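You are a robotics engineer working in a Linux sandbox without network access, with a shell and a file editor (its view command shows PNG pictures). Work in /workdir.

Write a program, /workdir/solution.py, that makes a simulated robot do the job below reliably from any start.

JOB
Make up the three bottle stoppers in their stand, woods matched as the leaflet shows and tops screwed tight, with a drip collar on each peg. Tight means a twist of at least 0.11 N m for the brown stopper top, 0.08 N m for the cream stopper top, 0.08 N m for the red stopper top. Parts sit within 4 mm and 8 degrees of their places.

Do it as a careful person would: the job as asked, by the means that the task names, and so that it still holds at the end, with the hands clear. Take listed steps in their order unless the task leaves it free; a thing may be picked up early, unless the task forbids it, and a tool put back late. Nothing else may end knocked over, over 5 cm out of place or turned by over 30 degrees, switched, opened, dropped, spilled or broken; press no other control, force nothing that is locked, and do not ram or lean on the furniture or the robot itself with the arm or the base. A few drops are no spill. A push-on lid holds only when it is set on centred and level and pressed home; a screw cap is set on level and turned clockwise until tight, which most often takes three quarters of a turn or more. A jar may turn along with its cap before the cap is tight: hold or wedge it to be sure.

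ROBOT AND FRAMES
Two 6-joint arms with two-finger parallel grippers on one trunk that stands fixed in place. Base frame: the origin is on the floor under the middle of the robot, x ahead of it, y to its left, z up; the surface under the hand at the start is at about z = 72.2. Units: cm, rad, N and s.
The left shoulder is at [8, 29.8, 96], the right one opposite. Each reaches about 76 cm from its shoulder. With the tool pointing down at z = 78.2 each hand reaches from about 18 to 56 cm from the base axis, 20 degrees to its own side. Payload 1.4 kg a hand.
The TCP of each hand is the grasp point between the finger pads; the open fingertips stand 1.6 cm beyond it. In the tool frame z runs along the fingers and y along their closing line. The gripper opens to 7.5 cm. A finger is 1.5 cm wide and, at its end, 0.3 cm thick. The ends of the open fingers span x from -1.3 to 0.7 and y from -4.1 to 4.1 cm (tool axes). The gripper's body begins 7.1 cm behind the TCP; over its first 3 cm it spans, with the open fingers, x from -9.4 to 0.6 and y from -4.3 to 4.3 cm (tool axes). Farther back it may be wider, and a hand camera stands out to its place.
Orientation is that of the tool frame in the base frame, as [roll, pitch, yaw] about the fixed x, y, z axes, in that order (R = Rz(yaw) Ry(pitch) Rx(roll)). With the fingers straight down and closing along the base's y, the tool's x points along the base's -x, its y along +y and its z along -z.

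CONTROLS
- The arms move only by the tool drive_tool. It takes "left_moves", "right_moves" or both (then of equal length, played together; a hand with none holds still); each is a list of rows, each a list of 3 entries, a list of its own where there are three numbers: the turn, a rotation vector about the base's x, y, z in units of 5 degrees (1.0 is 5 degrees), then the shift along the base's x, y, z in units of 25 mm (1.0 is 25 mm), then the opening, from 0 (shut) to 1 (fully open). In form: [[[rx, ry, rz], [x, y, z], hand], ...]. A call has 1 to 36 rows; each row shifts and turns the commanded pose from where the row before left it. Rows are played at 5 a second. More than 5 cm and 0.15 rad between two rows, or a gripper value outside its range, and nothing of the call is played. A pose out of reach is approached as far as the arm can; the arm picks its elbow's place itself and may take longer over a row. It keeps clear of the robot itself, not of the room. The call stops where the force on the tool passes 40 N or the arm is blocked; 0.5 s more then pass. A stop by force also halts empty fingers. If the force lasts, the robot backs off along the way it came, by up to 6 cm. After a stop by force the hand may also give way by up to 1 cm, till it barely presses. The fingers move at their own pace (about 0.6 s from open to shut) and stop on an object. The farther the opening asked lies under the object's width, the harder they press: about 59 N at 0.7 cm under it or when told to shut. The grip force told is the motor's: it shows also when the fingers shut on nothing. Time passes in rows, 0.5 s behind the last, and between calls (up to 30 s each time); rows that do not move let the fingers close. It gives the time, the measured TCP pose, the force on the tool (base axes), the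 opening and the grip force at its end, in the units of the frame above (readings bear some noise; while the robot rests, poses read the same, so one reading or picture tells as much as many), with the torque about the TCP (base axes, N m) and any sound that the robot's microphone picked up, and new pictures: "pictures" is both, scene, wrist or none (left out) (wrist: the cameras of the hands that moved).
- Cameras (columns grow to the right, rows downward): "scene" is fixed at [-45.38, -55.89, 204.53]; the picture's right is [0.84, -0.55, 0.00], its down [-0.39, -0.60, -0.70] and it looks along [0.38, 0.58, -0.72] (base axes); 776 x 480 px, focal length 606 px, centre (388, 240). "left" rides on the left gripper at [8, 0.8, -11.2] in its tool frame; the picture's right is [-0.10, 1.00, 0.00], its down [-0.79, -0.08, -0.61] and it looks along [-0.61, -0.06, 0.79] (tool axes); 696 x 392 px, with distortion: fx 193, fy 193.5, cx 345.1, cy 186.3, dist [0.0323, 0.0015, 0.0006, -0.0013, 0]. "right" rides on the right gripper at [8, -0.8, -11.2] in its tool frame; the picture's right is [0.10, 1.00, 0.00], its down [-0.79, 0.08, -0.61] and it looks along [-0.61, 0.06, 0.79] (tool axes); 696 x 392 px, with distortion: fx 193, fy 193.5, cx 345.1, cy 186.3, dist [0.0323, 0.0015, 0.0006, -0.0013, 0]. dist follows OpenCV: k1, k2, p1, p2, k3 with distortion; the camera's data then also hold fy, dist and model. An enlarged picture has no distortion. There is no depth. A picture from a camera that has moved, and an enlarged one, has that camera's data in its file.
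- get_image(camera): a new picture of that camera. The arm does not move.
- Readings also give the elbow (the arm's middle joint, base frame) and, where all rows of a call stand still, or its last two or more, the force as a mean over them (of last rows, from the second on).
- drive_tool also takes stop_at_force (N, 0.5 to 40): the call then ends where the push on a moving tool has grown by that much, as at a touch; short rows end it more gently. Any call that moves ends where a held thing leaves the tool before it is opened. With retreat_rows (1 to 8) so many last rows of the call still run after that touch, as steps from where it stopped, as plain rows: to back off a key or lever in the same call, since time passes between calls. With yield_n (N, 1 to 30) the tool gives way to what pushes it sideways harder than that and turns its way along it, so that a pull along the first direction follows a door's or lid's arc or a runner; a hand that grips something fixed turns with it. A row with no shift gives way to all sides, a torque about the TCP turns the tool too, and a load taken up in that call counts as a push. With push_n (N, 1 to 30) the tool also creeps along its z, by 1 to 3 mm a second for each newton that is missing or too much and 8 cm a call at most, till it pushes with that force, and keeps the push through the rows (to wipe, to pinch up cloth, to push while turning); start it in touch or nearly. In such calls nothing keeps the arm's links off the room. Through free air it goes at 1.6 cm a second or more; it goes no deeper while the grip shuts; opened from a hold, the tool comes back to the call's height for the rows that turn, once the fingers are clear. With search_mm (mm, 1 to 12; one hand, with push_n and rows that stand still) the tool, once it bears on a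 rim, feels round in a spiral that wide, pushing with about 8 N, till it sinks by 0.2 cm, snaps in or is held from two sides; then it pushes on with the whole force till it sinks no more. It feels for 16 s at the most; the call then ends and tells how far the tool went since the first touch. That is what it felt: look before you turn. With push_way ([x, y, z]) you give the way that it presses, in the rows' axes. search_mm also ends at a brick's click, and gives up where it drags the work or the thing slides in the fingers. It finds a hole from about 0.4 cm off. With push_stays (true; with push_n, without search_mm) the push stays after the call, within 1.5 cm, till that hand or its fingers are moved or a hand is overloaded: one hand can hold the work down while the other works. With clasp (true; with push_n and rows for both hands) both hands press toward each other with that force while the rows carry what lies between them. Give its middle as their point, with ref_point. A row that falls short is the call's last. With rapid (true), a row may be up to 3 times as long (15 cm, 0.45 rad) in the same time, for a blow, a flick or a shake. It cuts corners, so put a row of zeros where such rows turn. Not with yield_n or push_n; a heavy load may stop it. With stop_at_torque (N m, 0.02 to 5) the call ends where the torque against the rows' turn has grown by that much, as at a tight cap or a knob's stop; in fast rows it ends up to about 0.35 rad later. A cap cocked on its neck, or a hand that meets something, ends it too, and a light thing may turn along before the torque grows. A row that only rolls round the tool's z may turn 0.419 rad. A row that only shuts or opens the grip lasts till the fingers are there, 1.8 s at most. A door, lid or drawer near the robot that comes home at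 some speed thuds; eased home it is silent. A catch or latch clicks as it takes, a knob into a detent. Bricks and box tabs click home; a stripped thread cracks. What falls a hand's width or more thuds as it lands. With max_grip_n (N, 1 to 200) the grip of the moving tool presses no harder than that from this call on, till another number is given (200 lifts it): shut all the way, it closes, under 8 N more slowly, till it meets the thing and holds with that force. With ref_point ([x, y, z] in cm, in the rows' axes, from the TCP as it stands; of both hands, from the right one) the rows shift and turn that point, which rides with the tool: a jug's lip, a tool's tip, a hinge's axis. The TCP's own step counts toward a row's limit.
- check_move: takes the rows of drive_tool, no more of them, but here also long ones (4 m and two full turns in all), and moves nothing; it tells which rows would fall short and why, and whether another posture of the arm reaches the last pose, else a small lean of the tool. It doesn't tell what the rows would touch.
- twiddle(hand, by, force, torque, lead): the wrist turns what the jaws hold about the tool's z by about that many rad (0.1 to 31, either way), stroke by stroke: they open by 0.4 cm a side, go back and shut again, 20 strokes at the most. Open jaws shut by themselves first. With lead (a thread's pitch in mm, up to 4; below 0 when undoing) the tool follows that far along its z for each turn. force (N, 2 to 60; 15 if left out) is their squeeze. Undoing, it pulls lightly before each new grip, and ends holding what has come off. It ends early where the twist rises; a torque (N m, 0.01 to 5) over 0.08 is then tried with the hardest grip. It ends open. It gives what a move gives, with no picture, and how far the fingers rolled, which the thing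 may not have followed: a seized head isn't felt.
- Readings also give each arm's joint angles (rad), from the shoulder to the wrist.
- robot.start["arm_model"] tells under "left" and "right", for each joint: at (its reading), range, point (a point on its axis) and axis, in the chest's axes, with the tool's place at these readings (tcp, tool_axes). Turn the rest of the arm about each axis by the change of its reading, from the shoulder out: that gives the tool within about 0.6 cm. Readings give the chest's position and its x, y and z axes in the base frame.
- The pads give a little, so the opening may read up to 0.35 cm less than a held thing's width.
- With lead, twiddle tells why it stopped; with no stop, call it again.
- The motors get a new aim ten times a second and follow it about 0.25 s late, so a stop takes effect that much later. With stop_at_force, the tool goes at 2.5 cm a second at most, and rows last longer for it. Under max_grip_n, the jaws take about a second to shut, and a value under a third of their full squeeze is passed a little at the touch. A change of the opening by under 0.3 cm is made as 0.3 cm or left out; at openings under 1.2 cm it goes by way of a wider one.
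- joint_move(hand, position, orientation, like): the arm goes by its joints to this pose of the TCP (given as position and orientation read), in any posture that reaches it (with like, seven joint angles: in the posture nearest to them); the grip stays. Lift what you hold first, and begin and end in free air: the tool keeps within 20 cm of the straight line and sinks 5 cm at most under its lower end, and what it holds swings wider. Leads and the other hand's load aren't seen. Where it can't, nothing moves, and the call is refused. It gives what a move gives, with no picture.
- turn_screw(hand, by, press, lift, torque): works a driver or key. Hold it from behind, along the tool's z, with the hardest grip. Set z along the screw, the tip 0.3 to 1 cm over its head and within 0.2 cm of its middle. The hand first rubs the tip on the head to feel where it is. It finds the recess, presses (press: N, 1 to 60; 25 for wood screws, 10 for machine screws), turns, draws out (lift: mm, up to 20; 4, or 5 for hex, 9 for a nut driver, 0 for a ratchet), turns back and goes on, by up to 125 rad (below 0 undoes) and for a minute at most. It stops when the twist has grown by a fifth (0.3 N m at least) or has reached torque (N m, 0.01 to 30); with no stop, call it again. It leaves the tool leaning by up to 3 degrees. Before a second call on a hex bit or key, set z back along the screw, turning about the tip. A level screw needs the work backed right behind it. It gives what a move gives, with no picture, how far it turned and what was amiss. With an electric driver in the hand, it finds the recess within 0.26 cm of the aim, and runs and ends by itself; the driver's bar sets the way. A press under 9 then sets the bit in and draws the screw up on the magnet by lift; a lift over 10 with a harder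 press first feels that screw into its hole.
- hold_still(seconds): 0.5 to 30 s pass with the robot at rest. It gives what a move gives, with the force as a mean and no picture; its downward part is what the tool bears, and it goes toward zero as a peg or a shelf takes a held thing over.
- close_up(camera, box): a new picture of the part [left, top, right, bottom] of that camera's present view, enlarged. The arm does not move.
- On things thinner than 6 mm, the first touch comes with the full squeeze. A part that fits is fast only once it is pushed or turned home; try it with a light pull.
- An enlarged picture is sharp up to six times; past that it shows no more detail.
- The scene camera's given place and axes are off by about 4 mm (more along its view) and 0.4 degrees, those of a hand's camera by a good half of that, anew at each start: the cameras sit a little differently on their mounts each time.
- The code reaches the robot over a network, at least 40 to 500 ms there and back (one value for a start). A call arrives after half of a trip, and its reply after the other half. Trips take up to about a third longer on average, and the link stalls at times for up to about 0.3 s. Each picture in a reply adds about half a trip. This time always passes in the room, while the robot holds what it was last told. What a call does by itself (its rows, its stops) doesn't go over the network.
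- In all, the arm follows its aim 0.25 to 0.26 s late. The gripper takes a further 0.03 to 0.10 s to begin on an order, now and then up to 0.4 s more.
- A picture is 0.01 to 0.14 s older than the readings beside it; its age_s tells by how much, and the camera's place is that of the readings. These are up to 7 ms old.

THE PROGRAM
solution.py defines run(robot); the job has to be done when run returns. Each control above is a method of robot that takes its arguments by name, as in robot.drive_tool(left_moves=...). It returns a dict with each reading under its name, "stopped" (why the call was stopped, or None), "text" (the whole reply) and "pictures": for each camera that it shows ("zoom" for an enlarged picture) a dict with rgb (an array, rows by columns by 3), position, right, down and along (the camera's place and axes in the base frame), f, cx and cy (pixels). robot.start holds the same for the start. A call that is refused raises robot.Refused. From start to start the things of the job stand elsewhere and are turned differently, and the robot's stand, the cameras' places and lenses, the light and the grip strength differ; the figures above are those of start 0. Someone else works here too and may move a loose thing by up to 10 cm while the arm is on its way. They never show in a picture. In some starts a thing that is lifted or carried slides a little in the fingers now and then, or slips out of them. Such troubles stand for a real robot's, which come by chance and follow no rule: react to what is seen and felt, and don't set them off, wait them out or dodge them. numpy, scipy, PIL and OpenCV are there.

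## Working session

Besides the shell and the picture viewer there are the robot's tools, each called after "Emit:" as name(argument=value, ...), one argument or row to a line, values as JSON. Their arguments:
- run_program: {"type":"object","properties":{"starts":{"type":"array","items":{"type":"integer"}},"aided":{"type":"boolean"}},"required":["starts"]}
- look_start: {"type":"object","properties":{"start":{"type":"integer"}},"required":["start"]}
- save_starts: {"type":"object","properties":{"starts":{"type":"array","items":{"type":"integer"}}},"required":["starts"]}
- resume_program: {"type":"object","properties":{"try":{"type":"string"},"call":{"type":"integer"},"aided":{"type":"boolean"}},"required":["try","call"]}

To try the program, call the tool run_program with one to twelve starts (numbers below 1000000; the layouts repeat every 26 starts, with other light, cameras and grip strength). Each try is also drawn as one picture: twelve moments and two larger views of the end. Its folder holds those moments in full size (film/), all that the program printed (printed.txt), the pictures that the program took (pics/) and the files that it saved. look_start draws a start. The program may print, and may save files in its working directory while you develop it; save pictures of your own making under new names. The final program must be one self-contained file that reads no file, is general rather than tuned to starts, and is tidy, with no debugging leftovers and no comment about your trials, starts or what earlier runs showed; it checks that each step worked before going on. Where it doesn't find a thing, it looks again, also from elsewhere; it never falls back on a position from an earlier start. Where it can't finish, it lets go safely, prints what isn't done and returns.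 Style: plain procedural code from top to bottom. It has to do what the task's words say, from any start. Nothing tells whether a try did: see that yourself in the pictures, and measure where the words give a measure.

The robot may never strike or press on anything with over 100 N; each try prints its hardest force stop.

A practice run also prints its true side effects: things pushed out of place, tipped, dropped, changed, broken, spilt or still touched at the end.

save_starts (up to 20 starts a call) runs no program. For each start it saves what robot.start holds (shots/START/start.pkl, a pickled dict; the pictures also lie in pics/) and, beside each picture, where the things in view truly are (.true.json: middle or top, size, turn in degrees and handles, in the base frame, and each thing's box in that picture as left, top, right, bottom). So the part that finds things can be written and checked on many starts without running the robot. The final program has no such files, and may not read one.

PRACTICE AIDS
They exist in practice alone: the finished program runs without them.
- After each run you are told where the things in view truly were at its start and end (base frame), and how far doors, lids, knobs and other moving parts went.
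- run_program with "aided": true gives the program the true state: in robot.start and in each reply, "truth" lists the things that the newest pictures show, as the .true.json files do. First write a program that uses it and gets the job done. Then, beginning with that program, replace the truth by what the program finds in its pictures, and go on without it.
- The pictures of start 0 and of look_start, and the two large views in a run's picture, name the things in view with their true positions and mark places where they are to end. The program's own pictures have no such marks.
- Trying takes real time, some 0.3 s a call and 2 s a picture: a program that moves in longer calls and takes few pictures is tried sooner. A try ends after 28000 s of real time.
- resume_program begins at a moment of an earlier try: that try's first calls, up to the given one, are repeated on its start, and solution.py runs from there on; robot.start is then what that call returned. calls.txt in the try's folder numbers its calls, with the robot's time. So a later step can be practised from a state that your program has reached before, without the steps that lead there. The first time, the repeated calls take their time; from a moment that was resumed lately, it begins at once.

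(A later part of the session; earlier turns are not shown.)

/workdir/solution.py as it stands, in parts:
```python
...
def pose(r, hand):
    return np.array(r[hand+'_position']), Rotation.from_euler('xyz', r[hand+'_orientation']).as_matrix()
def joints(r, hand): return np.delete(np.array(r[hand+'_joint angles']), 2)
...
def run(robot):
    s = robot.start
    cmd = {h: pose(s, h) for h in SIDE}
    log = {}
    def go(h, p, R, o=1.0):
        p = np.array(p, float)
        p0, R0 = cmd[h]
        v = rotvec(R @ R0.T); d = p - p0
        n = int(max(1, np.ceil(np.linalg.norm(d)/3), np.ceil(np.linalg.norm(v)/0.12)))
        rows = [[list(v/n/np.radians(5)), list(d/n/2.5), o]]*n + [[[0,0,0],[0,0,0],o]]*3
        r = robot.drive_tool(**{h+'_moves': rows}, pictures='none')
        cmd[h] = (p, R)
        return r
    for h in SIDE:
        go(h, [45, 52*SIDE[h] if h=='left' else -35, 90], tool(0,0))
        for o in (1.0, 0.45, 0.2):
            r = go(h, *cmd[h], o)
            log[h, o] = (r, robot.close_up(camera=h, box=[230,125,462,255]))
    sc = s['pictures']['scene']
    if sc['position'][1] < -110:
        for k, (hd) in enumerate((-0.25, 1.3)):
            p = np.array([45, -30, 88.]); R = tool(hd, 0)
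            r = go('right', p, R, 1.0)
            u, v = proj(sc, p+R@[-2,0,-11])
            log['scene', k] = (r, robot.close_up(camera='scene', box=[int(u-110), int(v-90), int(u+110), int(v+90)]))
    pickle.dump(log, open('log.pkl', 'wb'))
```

View /workdir/v/a.png

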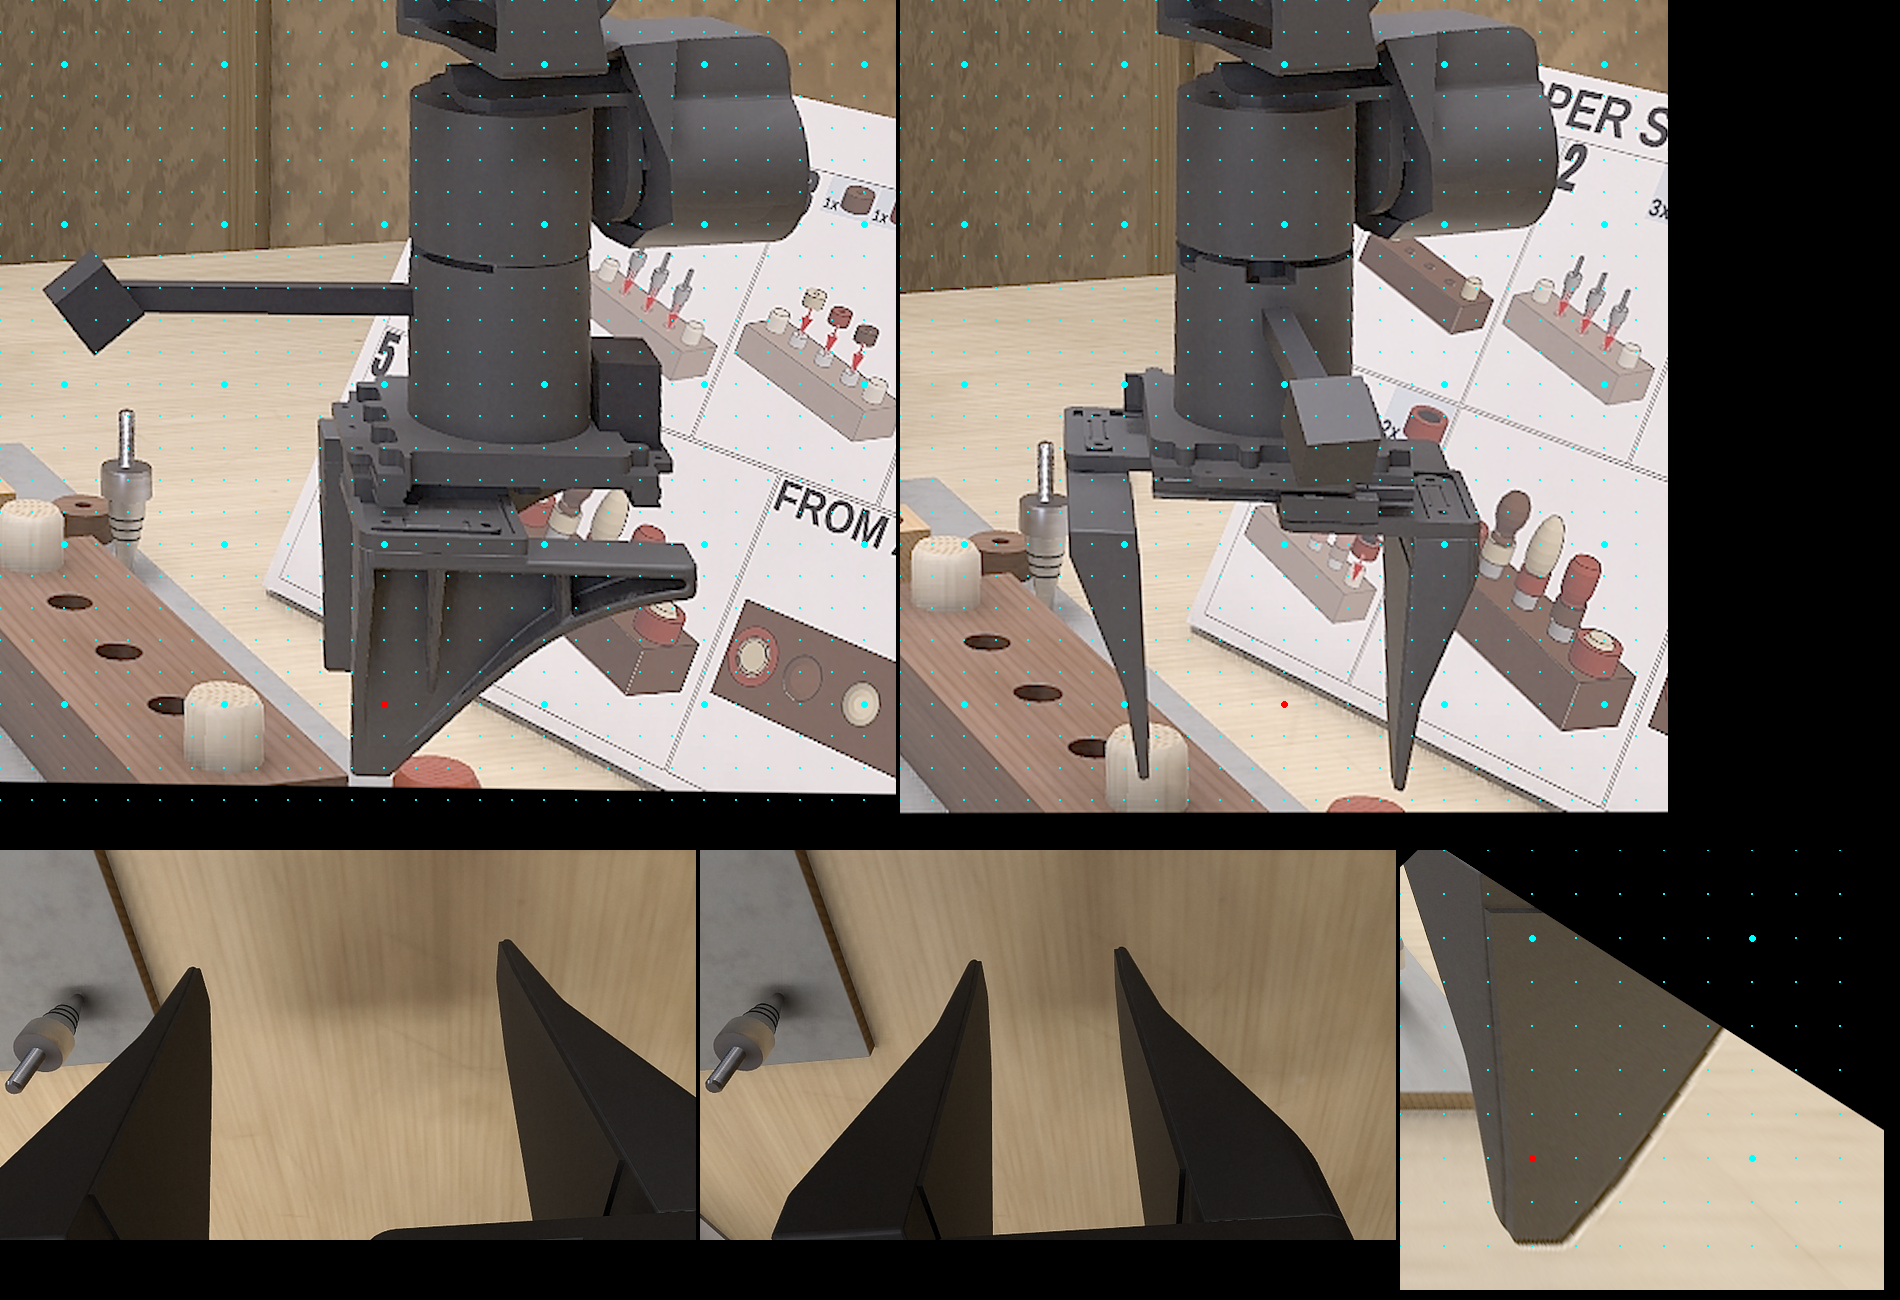

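```bash
cd /workdir
mkdir -p src; cat > build.py <<'EOF'
import sys, glob, re
final = '--final' in sys.argv
extra = [a for a in sys.argv[1:] if not a.startswith('--')]
text = '\n\n'.join(open(f).read().rstrip('\n') + '\n' for f in sorted(glob.glob('src/*.py')))
if final:
    text = ''.join(l for l in text.splitlines(True) if not l.rstrip().endswith('#dev'))
    text = re.sub(r'\n{4,}', '\n\n\n', text)
else:
    text += '\n\n' + open('dev.py').read()
open('core.py', 'w').write(text)
for f in extra:
    text += '\n\n' + open(f).read()
open('solution.py', 'w').write(text)
compile(text, 'solution.py', 'exec')
EOF
cat > src/a_base.py <<'EOF'
"""Makes up three bottle stoppers in their stand and puts a drip collar on each peg.

Lengths are in cm. Unless said otherwise, places are in the board frame: its origin is the middle of the
parts board's top face, x points away from the robot, y to its left and z up. The hand cameras tie each
arm to that frame: every picture of the board, rack and stand refines a model of the arm's errors.
"""
import itertools
import math

import cv2
import numpy as np

UP = np.array([0.0, 0.0, 1.0])
SIDE = {'left': 1.0, 'right': -1.0}
OTHER = {'left': 'right', 'right': 'left'}

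# The robot: joint ranges, and what a hand carries, in tool axes.
JOINT_LOW = np.array([-2.58, -1.53, 0.42, -1.535, 0.035, -2.059])
JOINT_HIGH = np.array([3.01, 2.05, 3.05, 1.535, 3.106, 2.059])
WRIST_TO_TCP = np.array([4.4, 0.0, 16.63])
POINTING_DOWN = np.diag([-1.0, 1.0, -1.0])
FULL_OPENING = 7.5

# The furniture of the job.
BOARD_HEIGHT = 73.4
TABLE = -1.2
BOARD = (np.array([-16.0, -40.0, TABLE]), np.array([16.0, 40.0, 0.0]))
RACK = (np.array([-8.8, 20.7, 0.0]), np.array([8.8, 24.3, 4.0]))
STAND = (np.array([-4.0, -13.5, 0.0]), np.array([4.0, 13.5, 4.2]))
HOLES = {'left': 5.8, 'middle': 0.0, 'right': -5.8}
PEGS = {'left': 11.0, 'right': -11.0}

world = {}
arms = {}


class Trouble(Exception):
    """A step did not work out; the caller looks again and tries anew."""


# ---------------------------------------------------------------- geometry

def unit(v):
    return v / (np.linalg.norm(v, axis=-1, keepdims=True) + 1e-12)


def rotation(vector):
    return cv2.Rodrigues(np.array(vector, float))[0]


def rotation_vector(matrix):
    skew = np.array([matrix[2, 1] - matrix[1, 2], matrix[0, 2] - matrix[2, 0], matrix[1, 0] - matrix[0, 1]])
    if np.trace(matrix) < -0.99:
        return cv2.Rodrigues(np.array(matrix))[0].ravel()
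    return unit(skew) * math.atan2(np.linalg.norm(skew), np.trace(matrix) - 1)


def about_x(a):
    return np.array([[1, 0, 0], [0, math.cos(a), -math.sin(a)], [0, math.sin(a), math.cos(a)]])


def about_y(a):
    return np.array([[math.cos(a), 0, math.sin(a)], [0, 1, 0], [-math.sin(a), 0, math.cos(a)]])


def about_z(a):
    return np.array([[math.cos(a), -math.sin(a), 0], [math.sin(a), math.cos(a), 0], [0, 0, 1]])


def tool_axes(heading, lean):
    """Tool axes with a level closing line; the fingers lean from straight down toward the heading (degrees)."""
    return about_z(math.radians(heading)) @ about_y(-math.radians(lean)) @ POINTING_DOWN


def direction(heading, tilt):
    """The unit vector that is tilted from straight up toward the heading (degrees)."""
    return about_z(math.radians(heading)) @ about_y(math.radians(tilt)) @ UP


def angle_between(a, b):
    return math.degrees(math.atan2(np.linalg.norm(np.cross(a, b)), np.dot(a, b)))


def swing(a, b):
    """The shortest rotation that takes direction a to direction b."""
    pivot = np.cross(a, b)
    if np.linalg.norm(pivot) < 1e-6:
        pivot = np.cross(a, [0.3, 0.9, 0.1])
    return rotation(unit(pivot) * math.radians(angle_between(a, b)))


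def compose(a, b):
    """Pose b, given in frame a. A pose is a pair of a position and a matrix of axes."""
    return a[0] + a[1] @ b[0], a[1] @ b[1]


def inverse(a):
    return -a[1].T @ a[0], a[1].T


def shifted(pose, step):
    return pose[0] + step, pose[1]


def turned(pose, point, matrix):
    return point + matrix @ (pose[0] - point), matrix @ pose[1]


def difference(a, b):
    """The shift and the rotation vector that lead from pose a to pose b."""
    return np.r_[b[0] - a[0], rotation_vector(b[1] @ a[1].T)]


def nudged(pose, change):
    return pose[0] + change[:3], rotation(change[3:6]) @ pose[1]


def surface_height(point):
    return 0.0 if abs(point[0]) < BOARD[1][0] and abs(point[1]) < BOARD[1][1] else TABLE


# ---------------------------------------------------------------- the arms' kinematics and errors

def link_frames(hand, q, errors=None):
    """The frames from the arm's foot to its TCP; errors holds a small shift and turn ahead of each joint."""
    side = SIDE[hand]
    links = [(about_z(-side * q[0]), (2, 0, 0)), (about_y(q[1]), (0, 0, 26.4)),
             (about_y(q[2] - math.pi / 2), (24.5, 0, 6)), (about_y(q[3] - math.pi / 2), (0, 0, -7.4)),
             (about_x(side * (q[4] - math.pi / 2)), (0, 0, 0)), (about_z(side * q[5]) @ POINTING_DOWN, WRIST_TO_TCP)]
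    position, axes = np.array([6, 30 * side, 96.0]), np.eye(3)
    frames = []
    for i, (turn, offset) in enumerate(links):
        if errors is not None:
            position, axes = position + axes @ errors[i, :3], axes @ rotation(errors[i, 3:])
        frames.append((position, axes))
        axes = axes @ turn
        position = position + axes @ offset
    return frames + [(position, axes)]


def solve_joints(hand, pose):
    """The joint angles for a pose as the motors read it, or None beyond the arm's length."""
    side = SIDE[hand]
    wrist = pose[0] - pose[1] @ WRIST_TO_TCP - (6, 30 * side, 96.0)
    swivel = math.atan2(wrist[1], wrist[0])
    m = about_z(-swivel) @ pose[1] @ POINTING_DOWN
    pitch, yaw, roll = math.atan2(m[0, 2], m[2, 2]), math.asin(np.clip(-m[1, 2], -1, 1)), math.atan2(m[1, 0], m[1, 1])
    out = math.hypot(wrist[0], wrist[1]) - 2 + 7.4 * math.sin(pitch)
    high = wrist[2] + 7.4 * math.cos(pitch)
    forearm = math.hypot(24.5, 6)
    bend = (out ** 2 + high ** 2 - 26.4 ** 2 - forearm ** 2) / (2 * 26.4 * forearm)
    if abs(bend) > 1:
        return None
    shoulder = math.atan2(out, high) - math.atan2(forearm * math.sqrt(1 - bend ** 2), 26.4 + forearm * bend)
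    elbow = math.acos(bend) + math.atan2(6, 24.5)
    return np.array([-side * swivel, shoulder, elbow, pitch + math.pi - shoulder - elbow,
                     side * yaw + math.pi / 2, side * roll])


def joint_room(q):
    return -1.0 if q is None else min((q - JOINT_LOW).min(), (JOINT_HIGH - q).min())


def correction(hand, q):
    """The pose that takes what the motors read at these angles to the true place in the board frame."""
    return compose(link_frames(hand, q, arms[hand]['errors'])[-1], inverse(link_frames(hand, q)[-1]))


def reach(hand, pose, passes=3):
    """The joint angles and the reading that bring the TCP truly to a pose; the angles are None out of reach."""
    reading = compose(inverse(correction(hand, arms[hand]['q'])), pose)
    q = solve_joints(hand, reading)
    if q is None:
        inward = unit((np.array([6, 30 * SIDE[hand], 96.0]) - reading[0]) * (1, 1, 0))
        q = solve_joints(hand, shifted(reading, 3 * inward))
    for _ in range(passes):
        if q is None:
            break
        reading = compose(inverse(correction(hand, q)), pose)
        q = solve_joints(hand, reading)
    return q, reading


def tool_pose(hand):
    return compose(correction(hand, arms[hand]['q']), arms[hand]['reading'])


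def expected_eye(hand, q, given):
    """The true pose of a hand camera whose given pose was read at q, and how it depends on the errors."""
    errors = arms[hand]['errors']
    frames = link_frames(hand, q, errors)
    position, axes = compose(frames[-1], compose(inverse(link_frames(hand, q)[-1]), given))
    tool = frames[-1][1]
    position, axes = position + tool @ errors[6, :3], rotation(tool @ errors[6, 3:]) @ axes
    slopes = np.zeros((6, 7, 6))
    for i, (origin, frame) in enumerate(frames[:-1] + [(position, tool)]):
        slopes[:3, i, :3] = frame if i else np.eye(3)
        slopes[:3, i, 3:] = np.cross(frame.T, position - origin).T
        slopes[3:, i, 3:] = frame
    return (position, axes), slopes.reshape(6, 42)


def calibrate(hand):
    """Fits the arm's errors to the camera poses that were measured so far; later ones count for more."""
    arm = arms[hand]
    spread = np.tile([0.12, 0.12, 0.12, 0.008, 0.008, 0.008], (7, 1))
    spread[0] = 30, 30, 1.0, 0.008, 0.008, 0.3
    spread[3, 4], spread[4, 3], spread[5, 5] = 0.06, 0.04, 0.07
    spread[6] = *arm['mount_spread'], 0.005, 0.005, 0.005
    mean = np.zeros((7, 6))
    mean[0, :3] = -45, 0, -BOARD_HEIGHT
    mean[6, :3] = arm['mount']
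    for _ in range(3 if len(arm['sightings']) < 8 else 1):
        matrix = np.diag(spread.ravel() ** -2.0)
        vector = matrix @ (mean - arm['errors']).ravel()
        for age, (q, given, seen, information) in enumerate(arm['sightings'][::-1]):
            eye, slopes = expected_eye(hand, q, given)
            noise = np.diag([0.03 ** 2] * 3 + [0.0012 ** 2] * 3) * (1 + age / 6)
            weight = np.linalg.inv(np.linalg.inv(information) + noise)
            miss = difference(eye, seen)
            weight /= 1 + (miss @ weight @ miss) / 40 * (len(arm['sightings']) >= 8)
            matrix += slopes.T @ weight @ slopes
            vector += slopes.T @ weight @ miss
        arm['errors'] = arm['errors'] + np.linalg.solve(matrix, vector).reshape(7, 6)


# ---------------------------------------------------------------- talking to the robot

def take_readings(reply):
    for hand, arm in arms.items():
        if hand + '_position' in reply:
            roll, pitch, yaw = reply[hand + '_orientation']
            arm['reading'] = np.array(reply[hand + '_position'], float), about_z(yaw) @ about_y(pitch) @ about_x(roll)
            arm['q'] = np.delete(np.array(reply[hand + '_joint angles'], float), 2)
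            arm['width'] = reply[hand + '_width']


def call(control, **arguments):
    try:
        reply = getattr(world['robot'], control)(**arguments)
    except world['robot'].Refused as refusal:
        raise Trouble(f'{control} was refused: {refusal}') from refusal
    take_readings(reply)
    dev_call(control, arguments, reply)  #dev
    return reply


def begin(robot):
    world.clear()
    world.update(robot=robot, stand=(np.array([6.0, 0.0, 0.0]), np.eye(3)), parts=[], views=[], leaflet=None)
    for hand in SIDE:
        errors = np.zeros((7, 6))
        errors[0, :3] = -45, 0, -BOARD_HEIGHT
        arms[hand] = dict(errors=errors, sightings=[], mount=np.zeros(3), mount_spread=np.full(3, 0.25),
                          opening=FULL_OPENING, held=None, tint=np.zeros(3))
    take_readings(robot.start)
    for arm in arms.values():
        arm['aim'] = arm['reading']


def drive(hand, readings, pace=1.0, rests=1, **options):
    """Drives the aim through poses given as readings; tells the reply of the last call."""
    arm = arms[hand]
    grip = float(np.clip(arm['opening'] / FULL_OPENING, 0, 1))
    steps, aim = [], arm['aim']
    for reading in readings:
        change = difference(aim, reading)
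        count = math.ceil(max(np.linalg.norm(change[:3]) / 3.5, np.linalg.norm(change[3:]) / 0.13, 1e-6) / pace)
        steps += [change / count] * count
        aim = reading
    steps += [np.zeros(6)] * rests
    rows = [[(s[3:] / math.radians(5)).tolist(), (s[:3] / 2.5).tolist(), grip] for s in steps]
    for first in range(0, len(rows), 36):
        reply = call('drive_tool', pictures='none', **{hand + '_moves': rows[first:first + 36]}, **options)
        if reply['stopped']:
            break
    arm['aim'] = arm['reading'] if reply['stopped'] or 'push_n' in options or 'yield_n' in options else aim
    return reply
EOF
cat > src/b_vision.py <<'EOF'
# ---------------------------------------------------------------- cameras

def make_view(picture):
    u, _, v = np.linalg.svd(np.array([picture['right'], picture['down'], picture['along']], float).T)
    return dict(eye=(np.array(picture['position'], float), u @ v), rgb=picture['rgb'],
                focal=np.array([picture['f'], picture.get('fy', picture['f'])]),
                centre=np.array([picture['cx'], picture['cy']]), lens=np.array(picture.get('dist', [0.0] * 5)),
                smooth=cv2.GaussianBlur(picture['rgb'].astype(np.float32), (0, 0), 0.8),
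                blocked=np.zeros(picture['rgb'].shape[:2], np.uint8))


def bend_rays(view, x, y):
    k1, k2, p1, p2 = view['lens'][:4]
    r2 = x * x + y * y
    gain = 1 + k1 * r2 + k2 * r2 * r2
    return x * gain + 2 * p1 * x * y + p2 * (r2 + 2 * x * x), y * gain + p1 * (r2 + 2 * y * y) + 2 * p2 * x * y


def project(view, points, eye=None):
    position, axes = eye or view['eye']
    local = (points - position) @ axes
    depth = np.maximum(local[..., 2], 0.25 * np.linalg.norm(local, axis=-1))
    return np.stack(bend_rays(view, local[..., 0] / depth, local[..., 1] / depth), -1) * view['focal'] + view['centre']


def rays(view, pixels):
    goal = (pixels - view['centre']) / view['focal']
    flat = goal.copy()
    for _ in range(12):
        flat += 0.7 * (goal - np.stack(bend_rays(view, flat[..., 0], flat[..., 1]), -1))
    return unit(np.concatenate([flat, np.ones_like(flat[..., :1])], -1) @ view['eye'][1].T)


def sample(image, pixels):
    flat = pixels.reshape(-1, 2).astype(np.float32)
    rows = np.resize(flat, (len(flat) // 512 + 1, 512, 2)) if len(flat) else np.zeros((1, 512, 2), np.float32)
    values = cv2.remap(image, rows[..., 0], rows[..., 1], cv2.INTER_LINEAR, borderMode=cv2.BORDER_REPLICATE)
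    return values.reshape(-1, *image.shape[2:])[:len(flat)].reshape(*pixels.shape[:-1], *image.shape[2:])


def in_picture(view, points):
    pixels = project(view, points)
    high, wide = view['blocked'].shape
    inside = (pixels > 3).all(-1) & (pixels < (wide - 4, high - 4)).all(-1)
    return inside & (sample(view['blocked'], pixels) == 0)


def behind_box(origin, points, box):
    with np.errstate(divide='ignore', invalid='ignore'):
        a, b = (box[0] + 0.05 - origin) / (points - origin), (box[1] - 0.05 - origin) / (points - origin)
    enter, leave = np.minimum(a, b).max(-1), np.maximum(a, b).min(-1)
    return (enter < leave) & (enter < 0.995) & (leave > 0)


def in_sight(view, points):
    """Which points the picture shows, with the hand, the board, the rack and the stand in the way."""
    origin = view['eye'][0]
    place, axes = world['stand']
    hidden = behind_box(origin, points, RACK) | behind_box(origin, points, BOARD)
    return in_picture(view, points) & ~hidden & ~behind_box((origin - place) @ axes, (points - place) @ axes, STAND)


def hand_view(hand, picture):
    """A hand camera's picture, placed by the arm's model, with the pixels that the gripper covers marked."""
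    view = make_view(picture)
    arm = arms[hand]
    view.update(hand=hand, q=arm['q'], given=view['eye'], width=arm['width'], tool=tool_pose(hand))
    view['eye'] = expected_eye(hand, arm['q'], view['given'])[0]
    half = arm['width'] / 2
    solids = [list(itertools.product((1.6, -9.4), (-6.3, 6.3), (-5.7, -9.0))),
              list(itertools.product((1.0, -8.0), (-4.5, 4.5), (-9.0, -14.0)))]
    for side in (-1, 1):
        solids.append([(x, side * (half + out), z) for x, z, thick in
                       ((0.9, 1.8, 0.5), (-0.7, 1.8, 0.5), (0.9, -4.5, 2.6), (0.9, -6.0, 2.6)) for out in (0.0, thick)])
    for corners in solids:
        pixels = project(view, view['tool'][0] + np.array(corners) @ view['tool'][1].T)
        cv2.fillConvexPoly(view['blocked'], cv2.convexHull(np.round(pixels).astype(np.int32)), 255)
    return view


def photograph(hand):
    return hand_view(hand, call('get_image', camera=hand)['pictures'][hand])


def close_up(view, point, radius):
    """An enlarged picture round a point, taken from where the view was taken."""
    size = np.array(view['blocked'].shape[::-1], float)
    half = size / size[1] * np.clip(1.15 * radius * view['focal'][0] / np.linalg.norm(point - view['eye'][0])
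                                    / (unit(point - view['eye'][0]) @ view['eye'][1][:, 2]) ** 2, size[1] / 12, size[1] / 3)
    middle = np.clip(project(view, point), half, size - half)
    box = [int(round(v)) for v in (*(middle - half), *(middle + half))]
    zoom = hand_view(view['hand'], call('close_up', camera=view['hand'], box=box)['pictures']['zoom'])
    return zoom


# ---------------------------------------------------------------- edges

def edge_normals(view, points, tangents):
    pixels = project(view, points)
    along = unit(project(view, points + 0.02 * tangents) - pixels)
    return pixels, np.stack([along[:, 1], -along[:, 0]], -1)


def find_edges(view, pixels, normals, span):
    """How far along each normal the likeliest edge lies within span pixels, and how strong it is."""
    offsets = np.arange(-math.ceil(span) - 1, math.ceil(span) + 1.1, 0.5)
    along = np.stack([-normals[:, 1], normals[:, 0]], -1)[:, None]
    line = pixels[:, None] + offsets[None, :, None] * normals[:, None]
    profile = sum(sample(view['smooth'], line + k * along) for k in (-1.5, 0, 1.5)) / 3
    steep = np.linalg.norm(profile[:, 2:] - profile[:, :-2], axis=2) * 100 / (50 + profile[:, 1:-1].mean(2))
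    before, here, after = steep[:, :-2], steep[:, 1:-1], steep[:, 2:]
    offsets = offsets[2:-2]
    merit = np.minimum(here, 25) * (here >= before) * (here > after) * np.exp(-(offsets / span) ** 2)
    pick = np.arange(len(pixels)), merit.argmax(1)
    finer = 0.25 * (before[pick] - after[pick]) / np.minimum(before[pick] - 2 * here[pick] + after[pick], -1e-6)
    return offsets[pick[1]] + np.clip(finer, -0.5, 0.5), here[pick] * (merit[pick] > 0)


def robust_step(slopes, offsets, trust, scale, stiffness, pull):
    """The change that moves a model onto its edges, heeding strays little, and what the edges tell of it."""
    change = np.zeros(len(pull))
    for _ in range(5):
        weight = trust / (1 + ((offsets - slopes @ change) / scale) ** 2)
        information = slopes.T @ (slopes * weight[:, None])
        change = np.linalg.solve(information + stiffness, slopes.T @ (weight * offsets) + stiffness @ pull)
    return change, information, offsets - slopes @ change


def box_edges(box, step):
    """Rows of point, tangent and the two faces' normals along the edges of a box, but for its foot."""
    rows = []
    for axis, ends in itertools.product(range(3), itertools.product((0, 1), repeat=2)):
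        across = [i for i in range(3) if i != axis]
        if across[1] == 2 and ends[1] == 0:
            continue
        count = max(1, int((box[1][axis] - box[0][axis]) / step))
        for share in (np.arange(count) + 0.5) / count:
            point = box[0] + share * (box[1] - box[0])
            point[across] = [box[end][i] for i, end in zip(across, ends)]
            rows.append(np.r_[point, np.eye(3)[axis], np.ravel([np.eye(3)[i] * (2 * e - 1) for i, e in zip(across, ends)])])
    return np.array(rows)


def hole_edges(centre, radius):
    return np.array([np.r_[centre + radius * direction(a, 90), direction(a + 90, 90), UP, UP] for a in range(0, 360, 24)])


BOARD_EDGES = np.vstack([box_edges(BOARD, 1.0), box_edges(RACK, 0.8)]
                        + [hole_edges(np.array([x, 22.5, 4.0]), 0.98) for x in (-7, 0, 7)])
STAND_EDGES = np.vstack([box_edges(STAND, 0.6)] + [hole_edges(np.array([0, y, 4.2]), 0.95) for y in HOLES.values()])


def stand_edges():
    place, axes = world['stand']
    edges = (STAND_EDGES.reshape(-1, 3) @ axes.T).reshape(-1, 12)
    edges[:, :3] += place
    return edges


def visible_edges(view, edges):
    back = unit(view['eye'][0] - edges[:, :3])
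    facing = np.maximum((back * edges[:, 6:9]).sum(1), (back * edges[:, 9:]).sum(1))
    return edges[(facing > 0.05) & in_sight(view, edges[:, :3])]


def track(view, spans, spread):
    """Moves the view's eye till the furniture fits the picture; tells the number and share of edges met."""
    first = view['eye']
    everything = np.vstack([BOARD_EDGES, stand_edges()])
    stiffness = np.diag([spread ** -2] * 3 + [(spread / 20) ** -2] * 3)
    for span in spans:
        edges = visible_edges(view, everything)
        if len(edges) < 25:
            return 0, 0.0, None
        pixels, normals = edge_normals(view, edges[:, :3], edges[:, 3:6])
        offsets, strength = find_edges(view, pixels, normals, span)
        slopes = np.stack([((project(view, edges[:, :3], nudged(view['eye'], 1e-4 * e)) - pixels) * normals).sum(1)
                           for e in np.eye(6)], 1) / 1e-4
        change, information, rest = robust_step(slopes, offsets, 1.0 * (strength > 4), 0.17 * span, stiffness,
                                                difference(view['eye'], first))
        view['eye'] = nudged(view['eye'], change)
    met = (strength > 4) & (np.abs(rest) < 0.7)
    return met.sum(), met.mean(), information + np.diag([0.1] * 3 + [10] * 3)


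def best_eyes(view, eyes, blur, count):
    """Those of the candidate poses of the camera from which the furniture's edges fall on strong gradients."""
    soft = cv2.GaussianBlur(view['smooth'], (0, 0), blur) * blur
    gradient = np.dstack([cv2.Sobel(soft, -1, 1, 0), cv2.Sobel(soft, -1, 0, 1)]) * (view['blocked'] == 0)[..., None]
    gradient[[0, -1]], gradient[:, [0, -1]] = 0, 0
    edges = np.vstack([BOARD_EDGES, stand_edges()])[::2]
    scores = []
    for eye in eyes:
        back = eye[0] - edges[:, :3]
        front = edges[np.maximum((back * edges[:, 6:9]).sum(1), (back * edges[:, 9:]).sum(1)) > 0]
        pixels, normals = edge_normals(dict(view, eye=eye), front[:, :3], front[:, 3:6])
        across = sample(gradient[..., :3], pixels) * normals[:, :1] + sample(gradient[..., 3:], pixels) * normals[:, 1:]
        scores.append(np.minimum(np.linalg.norm(across, axis=1), 120).sum())
    return [eyes[i] for i in np.argsort(scores)[::-1][:count]]


def sight(view, eyes=None):
    """Measures where a hand's picture was taken from and refines the arm's model with it."""
    hand, expected = view['hand'], view['eye']
    trials = []
    for eye in eyes or [expected]:
        view['eye'] = eye
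        trials.append((*(track(view, (12, 12, 8, 8, 6, 5, 4, 3, 2, 2), 3.0) if eyes else track(view, (4, 3, 2, 2), 0.3)),
                       view['eye']))
    count, share, information, view['eye'] = max(trials, key=lambda trial: trial[0] * trial[1])
    good = count > 40 and share > 0.5
    dev_log('sight', hand, count, round(share, 2), difference(expected, view['eye']) * [1, 1, 1, 57, 57, 57])  #dev
    if good:
        arms[hand]['sightings'] = arms[hand]['sightings'][-59:] + [(view['q'], view['given'], view['eye'], information)]
        calibrate(hand)
    view.update(eye=expected_eye(hand, view['q'], view['given'])[0], tool=tool_pose(hand))
    return good


def find_board(view):
    """Finds the board in a hand's first picture, wherever it lies and whatever the wrist's errors are."""
    tcp = view['tool'][0]
    eyes = [shifted(turned(view['eye'], tcp, about_z(yaw)), np.array([x, y, 0])) for yaw in np.arange(-0.2, 0.21, 0.08)
            for x in np.arange(-15, 15.1, 2) for y in np.arange(-20, 20.1, 2)]
    eyes = [turned(eye, eye[0] + tcp - view['eye'][0], rotation(turn)) for eye in best_eyes(view, eyes, 5, 30)
            for turn in itertools.product((-0.06, 0, 0.06), (-0.07, 0, 0.07), (-0.03, 0, 0.03))]
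    return sight(view, best_eyes(view, eyes, 3, 8))


def sight_roughly(view):
    eyes = [turned(view['eye'], view['tool'][0], rotation(turn))
            for turn in itertools.product(np.arange(-0.06, 0.07, 0.03), repeat=3)]
    return sight(view, [view['eye']] + best_eyes(view, eyes, 2.5, 2))
EOF
cat > dev.py <<'EOF'
import pickle as _pickle, time as _time, os as _os
np.set_printoptions(precision=2, suppress=True, linewidth=220)
_dev = dict(n=0, time=0, truth=None, t0=_time.time(), quiet=False)
def dev_log(*a):
    s = ' '.join(str(np.round(x, 2)) if isinstance(x, (float, np.floating)) else str(x) for x in a)
    if 'robot' not in world or world['robot'] is None or getattr(world['robot'], 'offline', False):
        if not _dev['quiet']: print(s)
        return
    with open('log.txt', 'a') as f: f.write(f"[{_dev['n']} {_dev['time']:.0f}s] {s}\n")
def dev_call(control, arguments, reply):
    _dev['n'] += 1
    _dev['time'] = reply.get('time', _dev['time'])
    if reply.get('truth'): _dev['truth'] = reply['truth']
    extra = [l for l in reply['text'].split('\n') if not l.startswith(('time', 'left', 'right', 'chest', 'pictures', 'truth')) and 'times; it has' not in l and l.strip()]
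    if reply['stopped'] or extra: dev_log('  call', control, {k: v for k, v in arguments.items() if 'moves' not in k and k != 'pictures'}, 'STOPPED' if reply['stopped'] else '', reply['stopped'], '|'.join(extra)[:400])
def dev_slim(view):
    return {k: (cv2.imencode('.png', v)[1] if k in ('rgb', 'blocked') else v) for k, v in view.items() if k not in ('smooth', 'cache')}
def dev_fat(view):
    v = dict(view); v['rgb'] = cv2.imdecode(v['rgb'], -1); v['blocked'] = cv2.imdecode(v['blocked'], -1)
    v['smooth'] = cv2.GaussianBlur(v['rgb'].astype(np.float32), (0, 0), 0.8); return v
def dev_save(name, obj):
    _pickle.dump(obj, open(name + '.pkl', 'wb'))
EOF
cat > exp1.py <<'EOF'
FIRST_LOOK = [(33, 17, 97, -15, 8), (30, 8, 97, -30, 5), (36, 26, 97, -25, 15)]
SURVEY = [(-7, 26, 21, -10, 5), (0, 36, 19, -40, 15), (4, 16, 19, 35, 25), (9, 27, 18, 5, 30), (5, 6, 19, -25, 30), (-6, 6, 20, -70, 10), (-9, 20, 20, 60, 5)]
def joint_path(hand, q):
    q0 = arms[hand]['q']; n = int(np.abs(q-q0).max()/0.1)+1
    return [link_frames(hand, q0+(q-q0)*(i+1)/n)[-1] for i in range(n)]
def run(robot):
    begin(robot)
    truth = {}
    def note():
        for t in _dev['truth'] or []: truth[t['name'], tuple(t['centre'])] = t
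    for hand in SIDE:
        s = SIDE[hand]
        drive(hand, joint_path(hand, solve_joints(hand, (np.array([22, 48*s, 97.]), tool_axes(35*s, 0)))))
    views = []
    for hand in SIDE:
        s = SIDE[hand]
        for x, y, z, h, l in FIRST_LOOK:
            drive(hand, joint_path(hand, solve_joints(hand, (np.array([x, y*s, z]), tool_axes(h*s, l)))))
            v = photograph(hand); note()
            t0 = _time.time()
            if find_board(v): break
        dev_log('found', _time.time()-t0, arms[hand]['errors'][0])
        views.append(v)
        for x, y, z, h, l in SURVEY:
            for more in range(0, 40, 5):
                q = reach(hand, (np.array([x, y*s, z]), tool_axes(h*s, l+more)))[0]
                if joint_room(q) > 0.05: break
            else:
                dev_log('skip'); continue
            drive(hand, joint_path(hand, q))
            v = photograph(hand); note()
            sight_roughly(v)
            views.append(v)
        drive(hand, joint_path(hand, solve_joints(hand, (np.array([22, 48*s, 97.]), tool_axes(35*s, 0)))))
        dev_log(arms[hand]['errors']*[1,1,1,57,57,57])
    for v in views: v['eye'] = expected_eye(v['hand'], v['q'], v['given'])[0]
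    sc = call('get_image', camera='scene')['pictures']['scene']; note()
    dev_save('survey', dict(views=[dev_slim(v) for v in views], arms=arms, truth=list(truth.values()), scene=sc))
EOF
python3 build.py exp1.py
```

```text
(no output)
```

Emit:
run_program(
  starts=[16,25],
  aided=true,
)

```text
start 16: the program ran to its end; ended at 136 s after 39 calls; force stops 0; side effects: none; picture: runs/007_start16/film.png
truly, at the start (base frame, cm): steel stopper cone middle [46.9, 33.3, 77.3], turned 75.0 degrees; cream spacer ring middle [29.9, 30.8, 74.2], turned -173.0 degrees; steel stopper cone middle [52.5, 30.5, 77.3], turned -154.0 degrees; red spacer ring middle [52.2, 39.4, 74.2], turned 95.0 degrees; steel stopper cone middle [28.9, 42.9, 77.3], turned -56.0 degrees; brown spacer ring middle [31.7, 37.7, 74.2], turned -176.0 degrees; wide drip collar middle [32.5, -16.0, 74.4], turned -170.0 degrees; wide drip collar middle [56.1, -19.5, 74.4], turned -139.0 degrees; brown stopper top middle [30.8, -33.0, 75.1], turned 85.0 degrees; cream stopper top middle [29.7, -3.3, 75.1], turned 83.0 degrees; red stopper top middle [30.7, 8.9, 75.2], turned -32.0 degrees; stopper parts board middle [42.5, 4.0, 74.8], turned -90.0 degrees; walnut stopper stand middle [48.5, 4.0, 76.7], turned -90.0 degrees
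truly, at the end (base frame, cm): steel stopper cone middle [46.9, 33.3, 77.3], turned 75.0 degrees; cream spacer ring middle [29.9, 30.8, 74.2], turned -173.0 degrees; steel stopper cone middle [52.5, 30.5, 77.3], turned -154.0 degrees; red spacer ring middle [52.2, 39.4, 74.2], turned 95.0 degrees; steel stopper cone middle [28.9, 42.9, 77.3], turned -56.0 degrees; brown spacer ring middle [31.7, 37.7, 74.2], turned -176.0 degrees; wide drip collar middle [32.5, -16.0, 74.4], turned -170.0 degrees; wide drip collar middle [56.1, -19.5, 74.4], turned -139.0 degrees; brown stopper top middle [30.8, -33.0, 75.1], turned 85.0 degrees; cream stopper top middle [29.7, -3.3, 75.1], turned 83.0 degrees
5.37 [-43.72  -4.32 -73.18   0.    -0.     0.02]
  call get_image {'camera': 'left'}  None taken
sight left 347 0.86 [ 0.34 -0.23 -0.05 -0.25  0.03 -0.  ]
  call get_image {'camera': 'left'}  None taken
sight left 291 0.85 [ 0.05  0.14 -0.02 -0.02  0.05  0.01]
  call get_image {'camera': 'left'}  None taken
sight left 213 0.98 [-0.33 -0.05 -0.08 -0.04  0.11  0.1 ]
  call get_image {'camera': 'left'}  None taken
sight left 136 0.94 [-0.   -0.06 -0.02 -0.04  0.15 -0.14]
  call get_image {'camera': 'left'}  None taken
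sight left 224 0.93 [ 0.1  -0.05  0.07  0.45  0.06  0.25]
  call get_image {'camera': 'left'}  None taken
sight left 192 0.85 [ 0.02  0.09 -0.13 -0.1  -0.05  0.18]
  call get_image {'camera': 'left'}  None taken
sight left 264 0.91 [-0.15  0.1  -0.06 -0.04 -0.27 -0.16]
[[-42.84  -4.02 -73.69  -0.09  -0.71  -0.31]
 [ -0.05  -0.    -0.    -0.03   0.24   0.  ]
 [  0.02  -0.    -0.01  -0.39   0.11  -0.07]
 [ -0.02  -0.    -0.03   0.35  -1.2    0.03]
 [ -0.05   0.     0.06   1.27  -0.12   0.26]
 [ -0.05   0.01   0.06   0.05  -0.01   0.78]
 [  0.16   0.28  -0.28  -0.    -0.16  -0.08]]
  call get_image {'camera': 'right'}  None taken
sight right 148 0.34 [  3.13 -22.54  -3.23   6.03  -4.4    3.09]
  call get_image {'camera': 'right'}  None taken
sight right 200 0.71 [ 4.11 -4.96  0.15 -3.98  1.52  3.18]
found 15.77 [-39.68  -4.98 -73.75  -0.     0.     0.05]
  call get_image {'camera': 'right'}  None taken
sight right 259 0.65 [-0.82 -0.1   0.19  0.09 -0.18  0.17]
  call get_image {'camera': 'right'}  None taken
sight right 177 0.59 [3.78 0.19 1.26 0.09 6.16 0.07]
  call get_image {'camera': 'right'}  None taken
sight right 127 0.93 [ 0.32 -1.55  0.52 -0.6   1.8  -0.38]
  call get_image {'camera': 'right'}  None taken
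sight right 107 0.88 [-0.59  0.15 -0.33 -0.85 -0.83  0.66]
  call get_image {'camera': 'right'}  None taken
sight right 251 0.73 [-0.48  0.28  0.11 -0.55 -1.11 -0.37]
  call get_image {'camera': 'right'}  None taken
sight right 201 0.72 [-0.54 -0.73 -0.37  1.04 -1.35  0.38]
  call get_image {'camera': 'right'}  None taken
sight right 168 0.88 [-0.06 -0.36 -0.06  0.91 -0.22  0.24]
[[-40.79  -3.82 -73.84  -0.22  -0.38   0.37]
 [ -0.01   0.02  -0.01  -0.04   0.45  -0.01]
 [  0.03   0.02  -0.07   0.58   0.28  -0.25]
 [ -0.04   0.02  -0.05  -0.58   3.43   0.05]
 [  0.04   0.02   0.07  -1.27   0.15  -0.07]
 [  0.05   0.09   0.06  -0.05   0.05   3.24]
 [ -0.11  -0.16  -0.25  -0.16  -0.2    0.03]]
  call get_image {'camera': 'scene'}  None taken

start 25: the program ran to its end; ended at 115 s after 37 calls; force stops 0; side effects: none; picture: runs/007_start25/film.png
truly, at the start (base frame, cm): steel stopper cone middle [53.0, 30.3, 77.3], turned 102.0 degrees; cream spacer ring middle [69.3, 20.6, 73.8], turned -73.0 degrees; steel stopper cone middle [40.0, 36.5, 77.3], turned 11.0 degrees; red spacer ring middle [51.7, 35.2, 74.2], turned -154.0 degrees; steel stopper cone middle [63.5, 24.4, 77.3], turned 140.0 degrees; brown spacer ring middle [43.5, 27.5, 74.2], turned -10.0 degrees; wide drip collar middle [58.5, -32.8, 74.4], turned -69.0 degrees; wide drip collar middle [47.0, -40.9, 74.4], turned 80.0 degrees; brown stopper top middle [47.3, -26.0, 75.1], turned -123.0 degrees; cream stopper top middle [72.0, -12.5, 73.8], turned 14.0 degrees; red stopper top middle [39.4, -11.4, 75.2], turned -170.0 degrees; stopper parts board middle [52.5, -1.0, 74.8], turned -90.0 degrees; walnut stopper stand middle [58.5, -1.0, 76.7], turned -90.0 degrees
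truly, at the end (base frame, cm): steel stopper cone middle [53.0, 30.3, 77.3], turned 102.0 degrees; cream spacer ring middle [69.3, 20.6, 73.8], turned -73.0 degrees; steel stopper cone middle [40.0, 36.5, 77.3], turned 11.0 degrees; red spacer ring middle [51.7, 35.2, 74.2], turned -154.0 degrees; steel stopper cone middle [63.5, 24.4, 77.3], turned 140.0 degrees; brown spacer ring middle [43.5, 27.5, 74.2], turned -10.0 degrees; wide drip collar middle [58.5, -32.8, 74.4], turned -69.0 degrees; wide drip collar middle [47.0, -40.9, 74.4], turned 80.0 degrees; brown stopper top middle [47.3, -26.0, 75.1], turned -123.0 degrees; cream stopper top middle [72.0, -12.5, 73.8], turned 14.0 degrees; red stopper top middle [39.4, -11.4, 75.2], turned -170.0 degrees; plywood offcut middle [-9.8, 65.0, 74.9], turned 3.0 degrees
call get_image {'camera': 'left'}  None taken
sight left 247 0.63 [-7.03  0.8   0.37  0.38  2.46  2.35]
found 15.66 [-51.85   0.01 -73.43  -0.     0.     0.04]
  call get_image {'camera': 'left'}  None taken
sight left 321 0.8 [ 0.05 -0.42 -0.02  0.   -0.21 -0.46]
  call get_image {'camera': 'left'}  None taken
sight left 254 0.74 [-0.14  0.09 -0.02 -0.28  0.24  0.09]
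  call get_image {'camera': 'left'}  None taken
sight left 191 0.93 [-0.15  0.23 -0.16  0.19  0.1   0.28]
  call get_image {'camera': 'left'}  None taken
sight left 128 0.9 [-0.   -0.26 -0.07 -0.12  0.12 -0.06]
  call get_image {'camera': 'left'}  None taken
sight left 219 0.92 [-0.17  0.01  0.13  0.41  0.08  0.32]
  call get_image {'camera': 'left'}  None taken
sight left 182 0.81 [-0.01  0.16 -0.12 -0.22  0.11  0.11]
  call get_image {'camera': 'left'}  None taken
sight left 258 0.89 [-0.3   0.02 -0.   -0.01 -0.27 -0.44]
[[-51.18   1.13 -73.64   0.32  -0.11   0.27]
 [ -0.06  -0.04  -0.    -0.22   0.26   0.02]
 [  0.08  -0.04  -0.18   0.06  -0.28   0.12]
 [ -0.09  -0.04   0.03   0.39   2.85  -0.27]
 [ -0.07  -0.04   0.05  -0.8   -0.08   0.21]
 [ -0.07  -0.03   0.03  -0.03   0.03   1.93]
 [  0.03  -0.18  -0.14   0.13  -0.37   0.04]]
  call get_image {'camera': 'right'}  None taken
sight right 294 0.73 [-7.76  0.94  0.04  0.62 -1.05  0.49]
found 16.26 [-52.89   0.63 -73.22   0.    -0.     0.01]
  call get_image {'camera': 'right'}  None taken
sight right 304 0.76 [ 0.06 -0.13 -0.01  0.14  0.18  0.15]
  call get_image {'camera': 'right'}  None taken
sight right 180 0.6 [ 3.76  0.01  1.28 -0.18  6.16 -0.02]
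  call get_image {'camera': 'right'}  None taken
sight right 142 0.96 [-0.02 -1.59  0.28 -0.05  2.15 -0.07]
  call get_image {'camera': 'right'}  None taken
sight right 123 0.99 [-0.55  0.07 -0.25 -0.92 -0.55  0.65]
  call get_image {'camera': 'right'}  None taken
sight right 300 0.87 [-0.44  0.33 -0.02 -0.87 -1.2  -0.43]
  call get_image {'camera': 'right'}  None taken
sight right 239 0.77 [-0.72 -0.45 -0.45  0.69 -1.71  0.26]
  call get_image {'camera': 'right'}  None taken
sight right 180 0.93 [ 0.01 -0.49  0.03  0.99 -0.12  0.34]
[[-52.81   0.81 -73.43   0.05  -0.46   0.12]
 [ -0.02   0.03  -0.     0.03   0.49  -0.01]
 [  0.07   0.03  -0.03   0.22  -0.    -0.01]
 [ -0.03   0.03  -0.01  -0.25  -1.     0.15]
 [ -0.02   0.03   0.09   0.08  -0.05   0.02]
 [ -0.02   0.08   0.05  -0.     0.01   0.29]
 [  0.01  -0.1   -0.22  -0.22   0.07   0.03]]
  call get_image {'camera': 'scene'}  None taken
```

```bash
cd /workdir; cat runs/007*/log.txt
```

```text
cat: 'runs/007*/log.txt': No such file or directory
```

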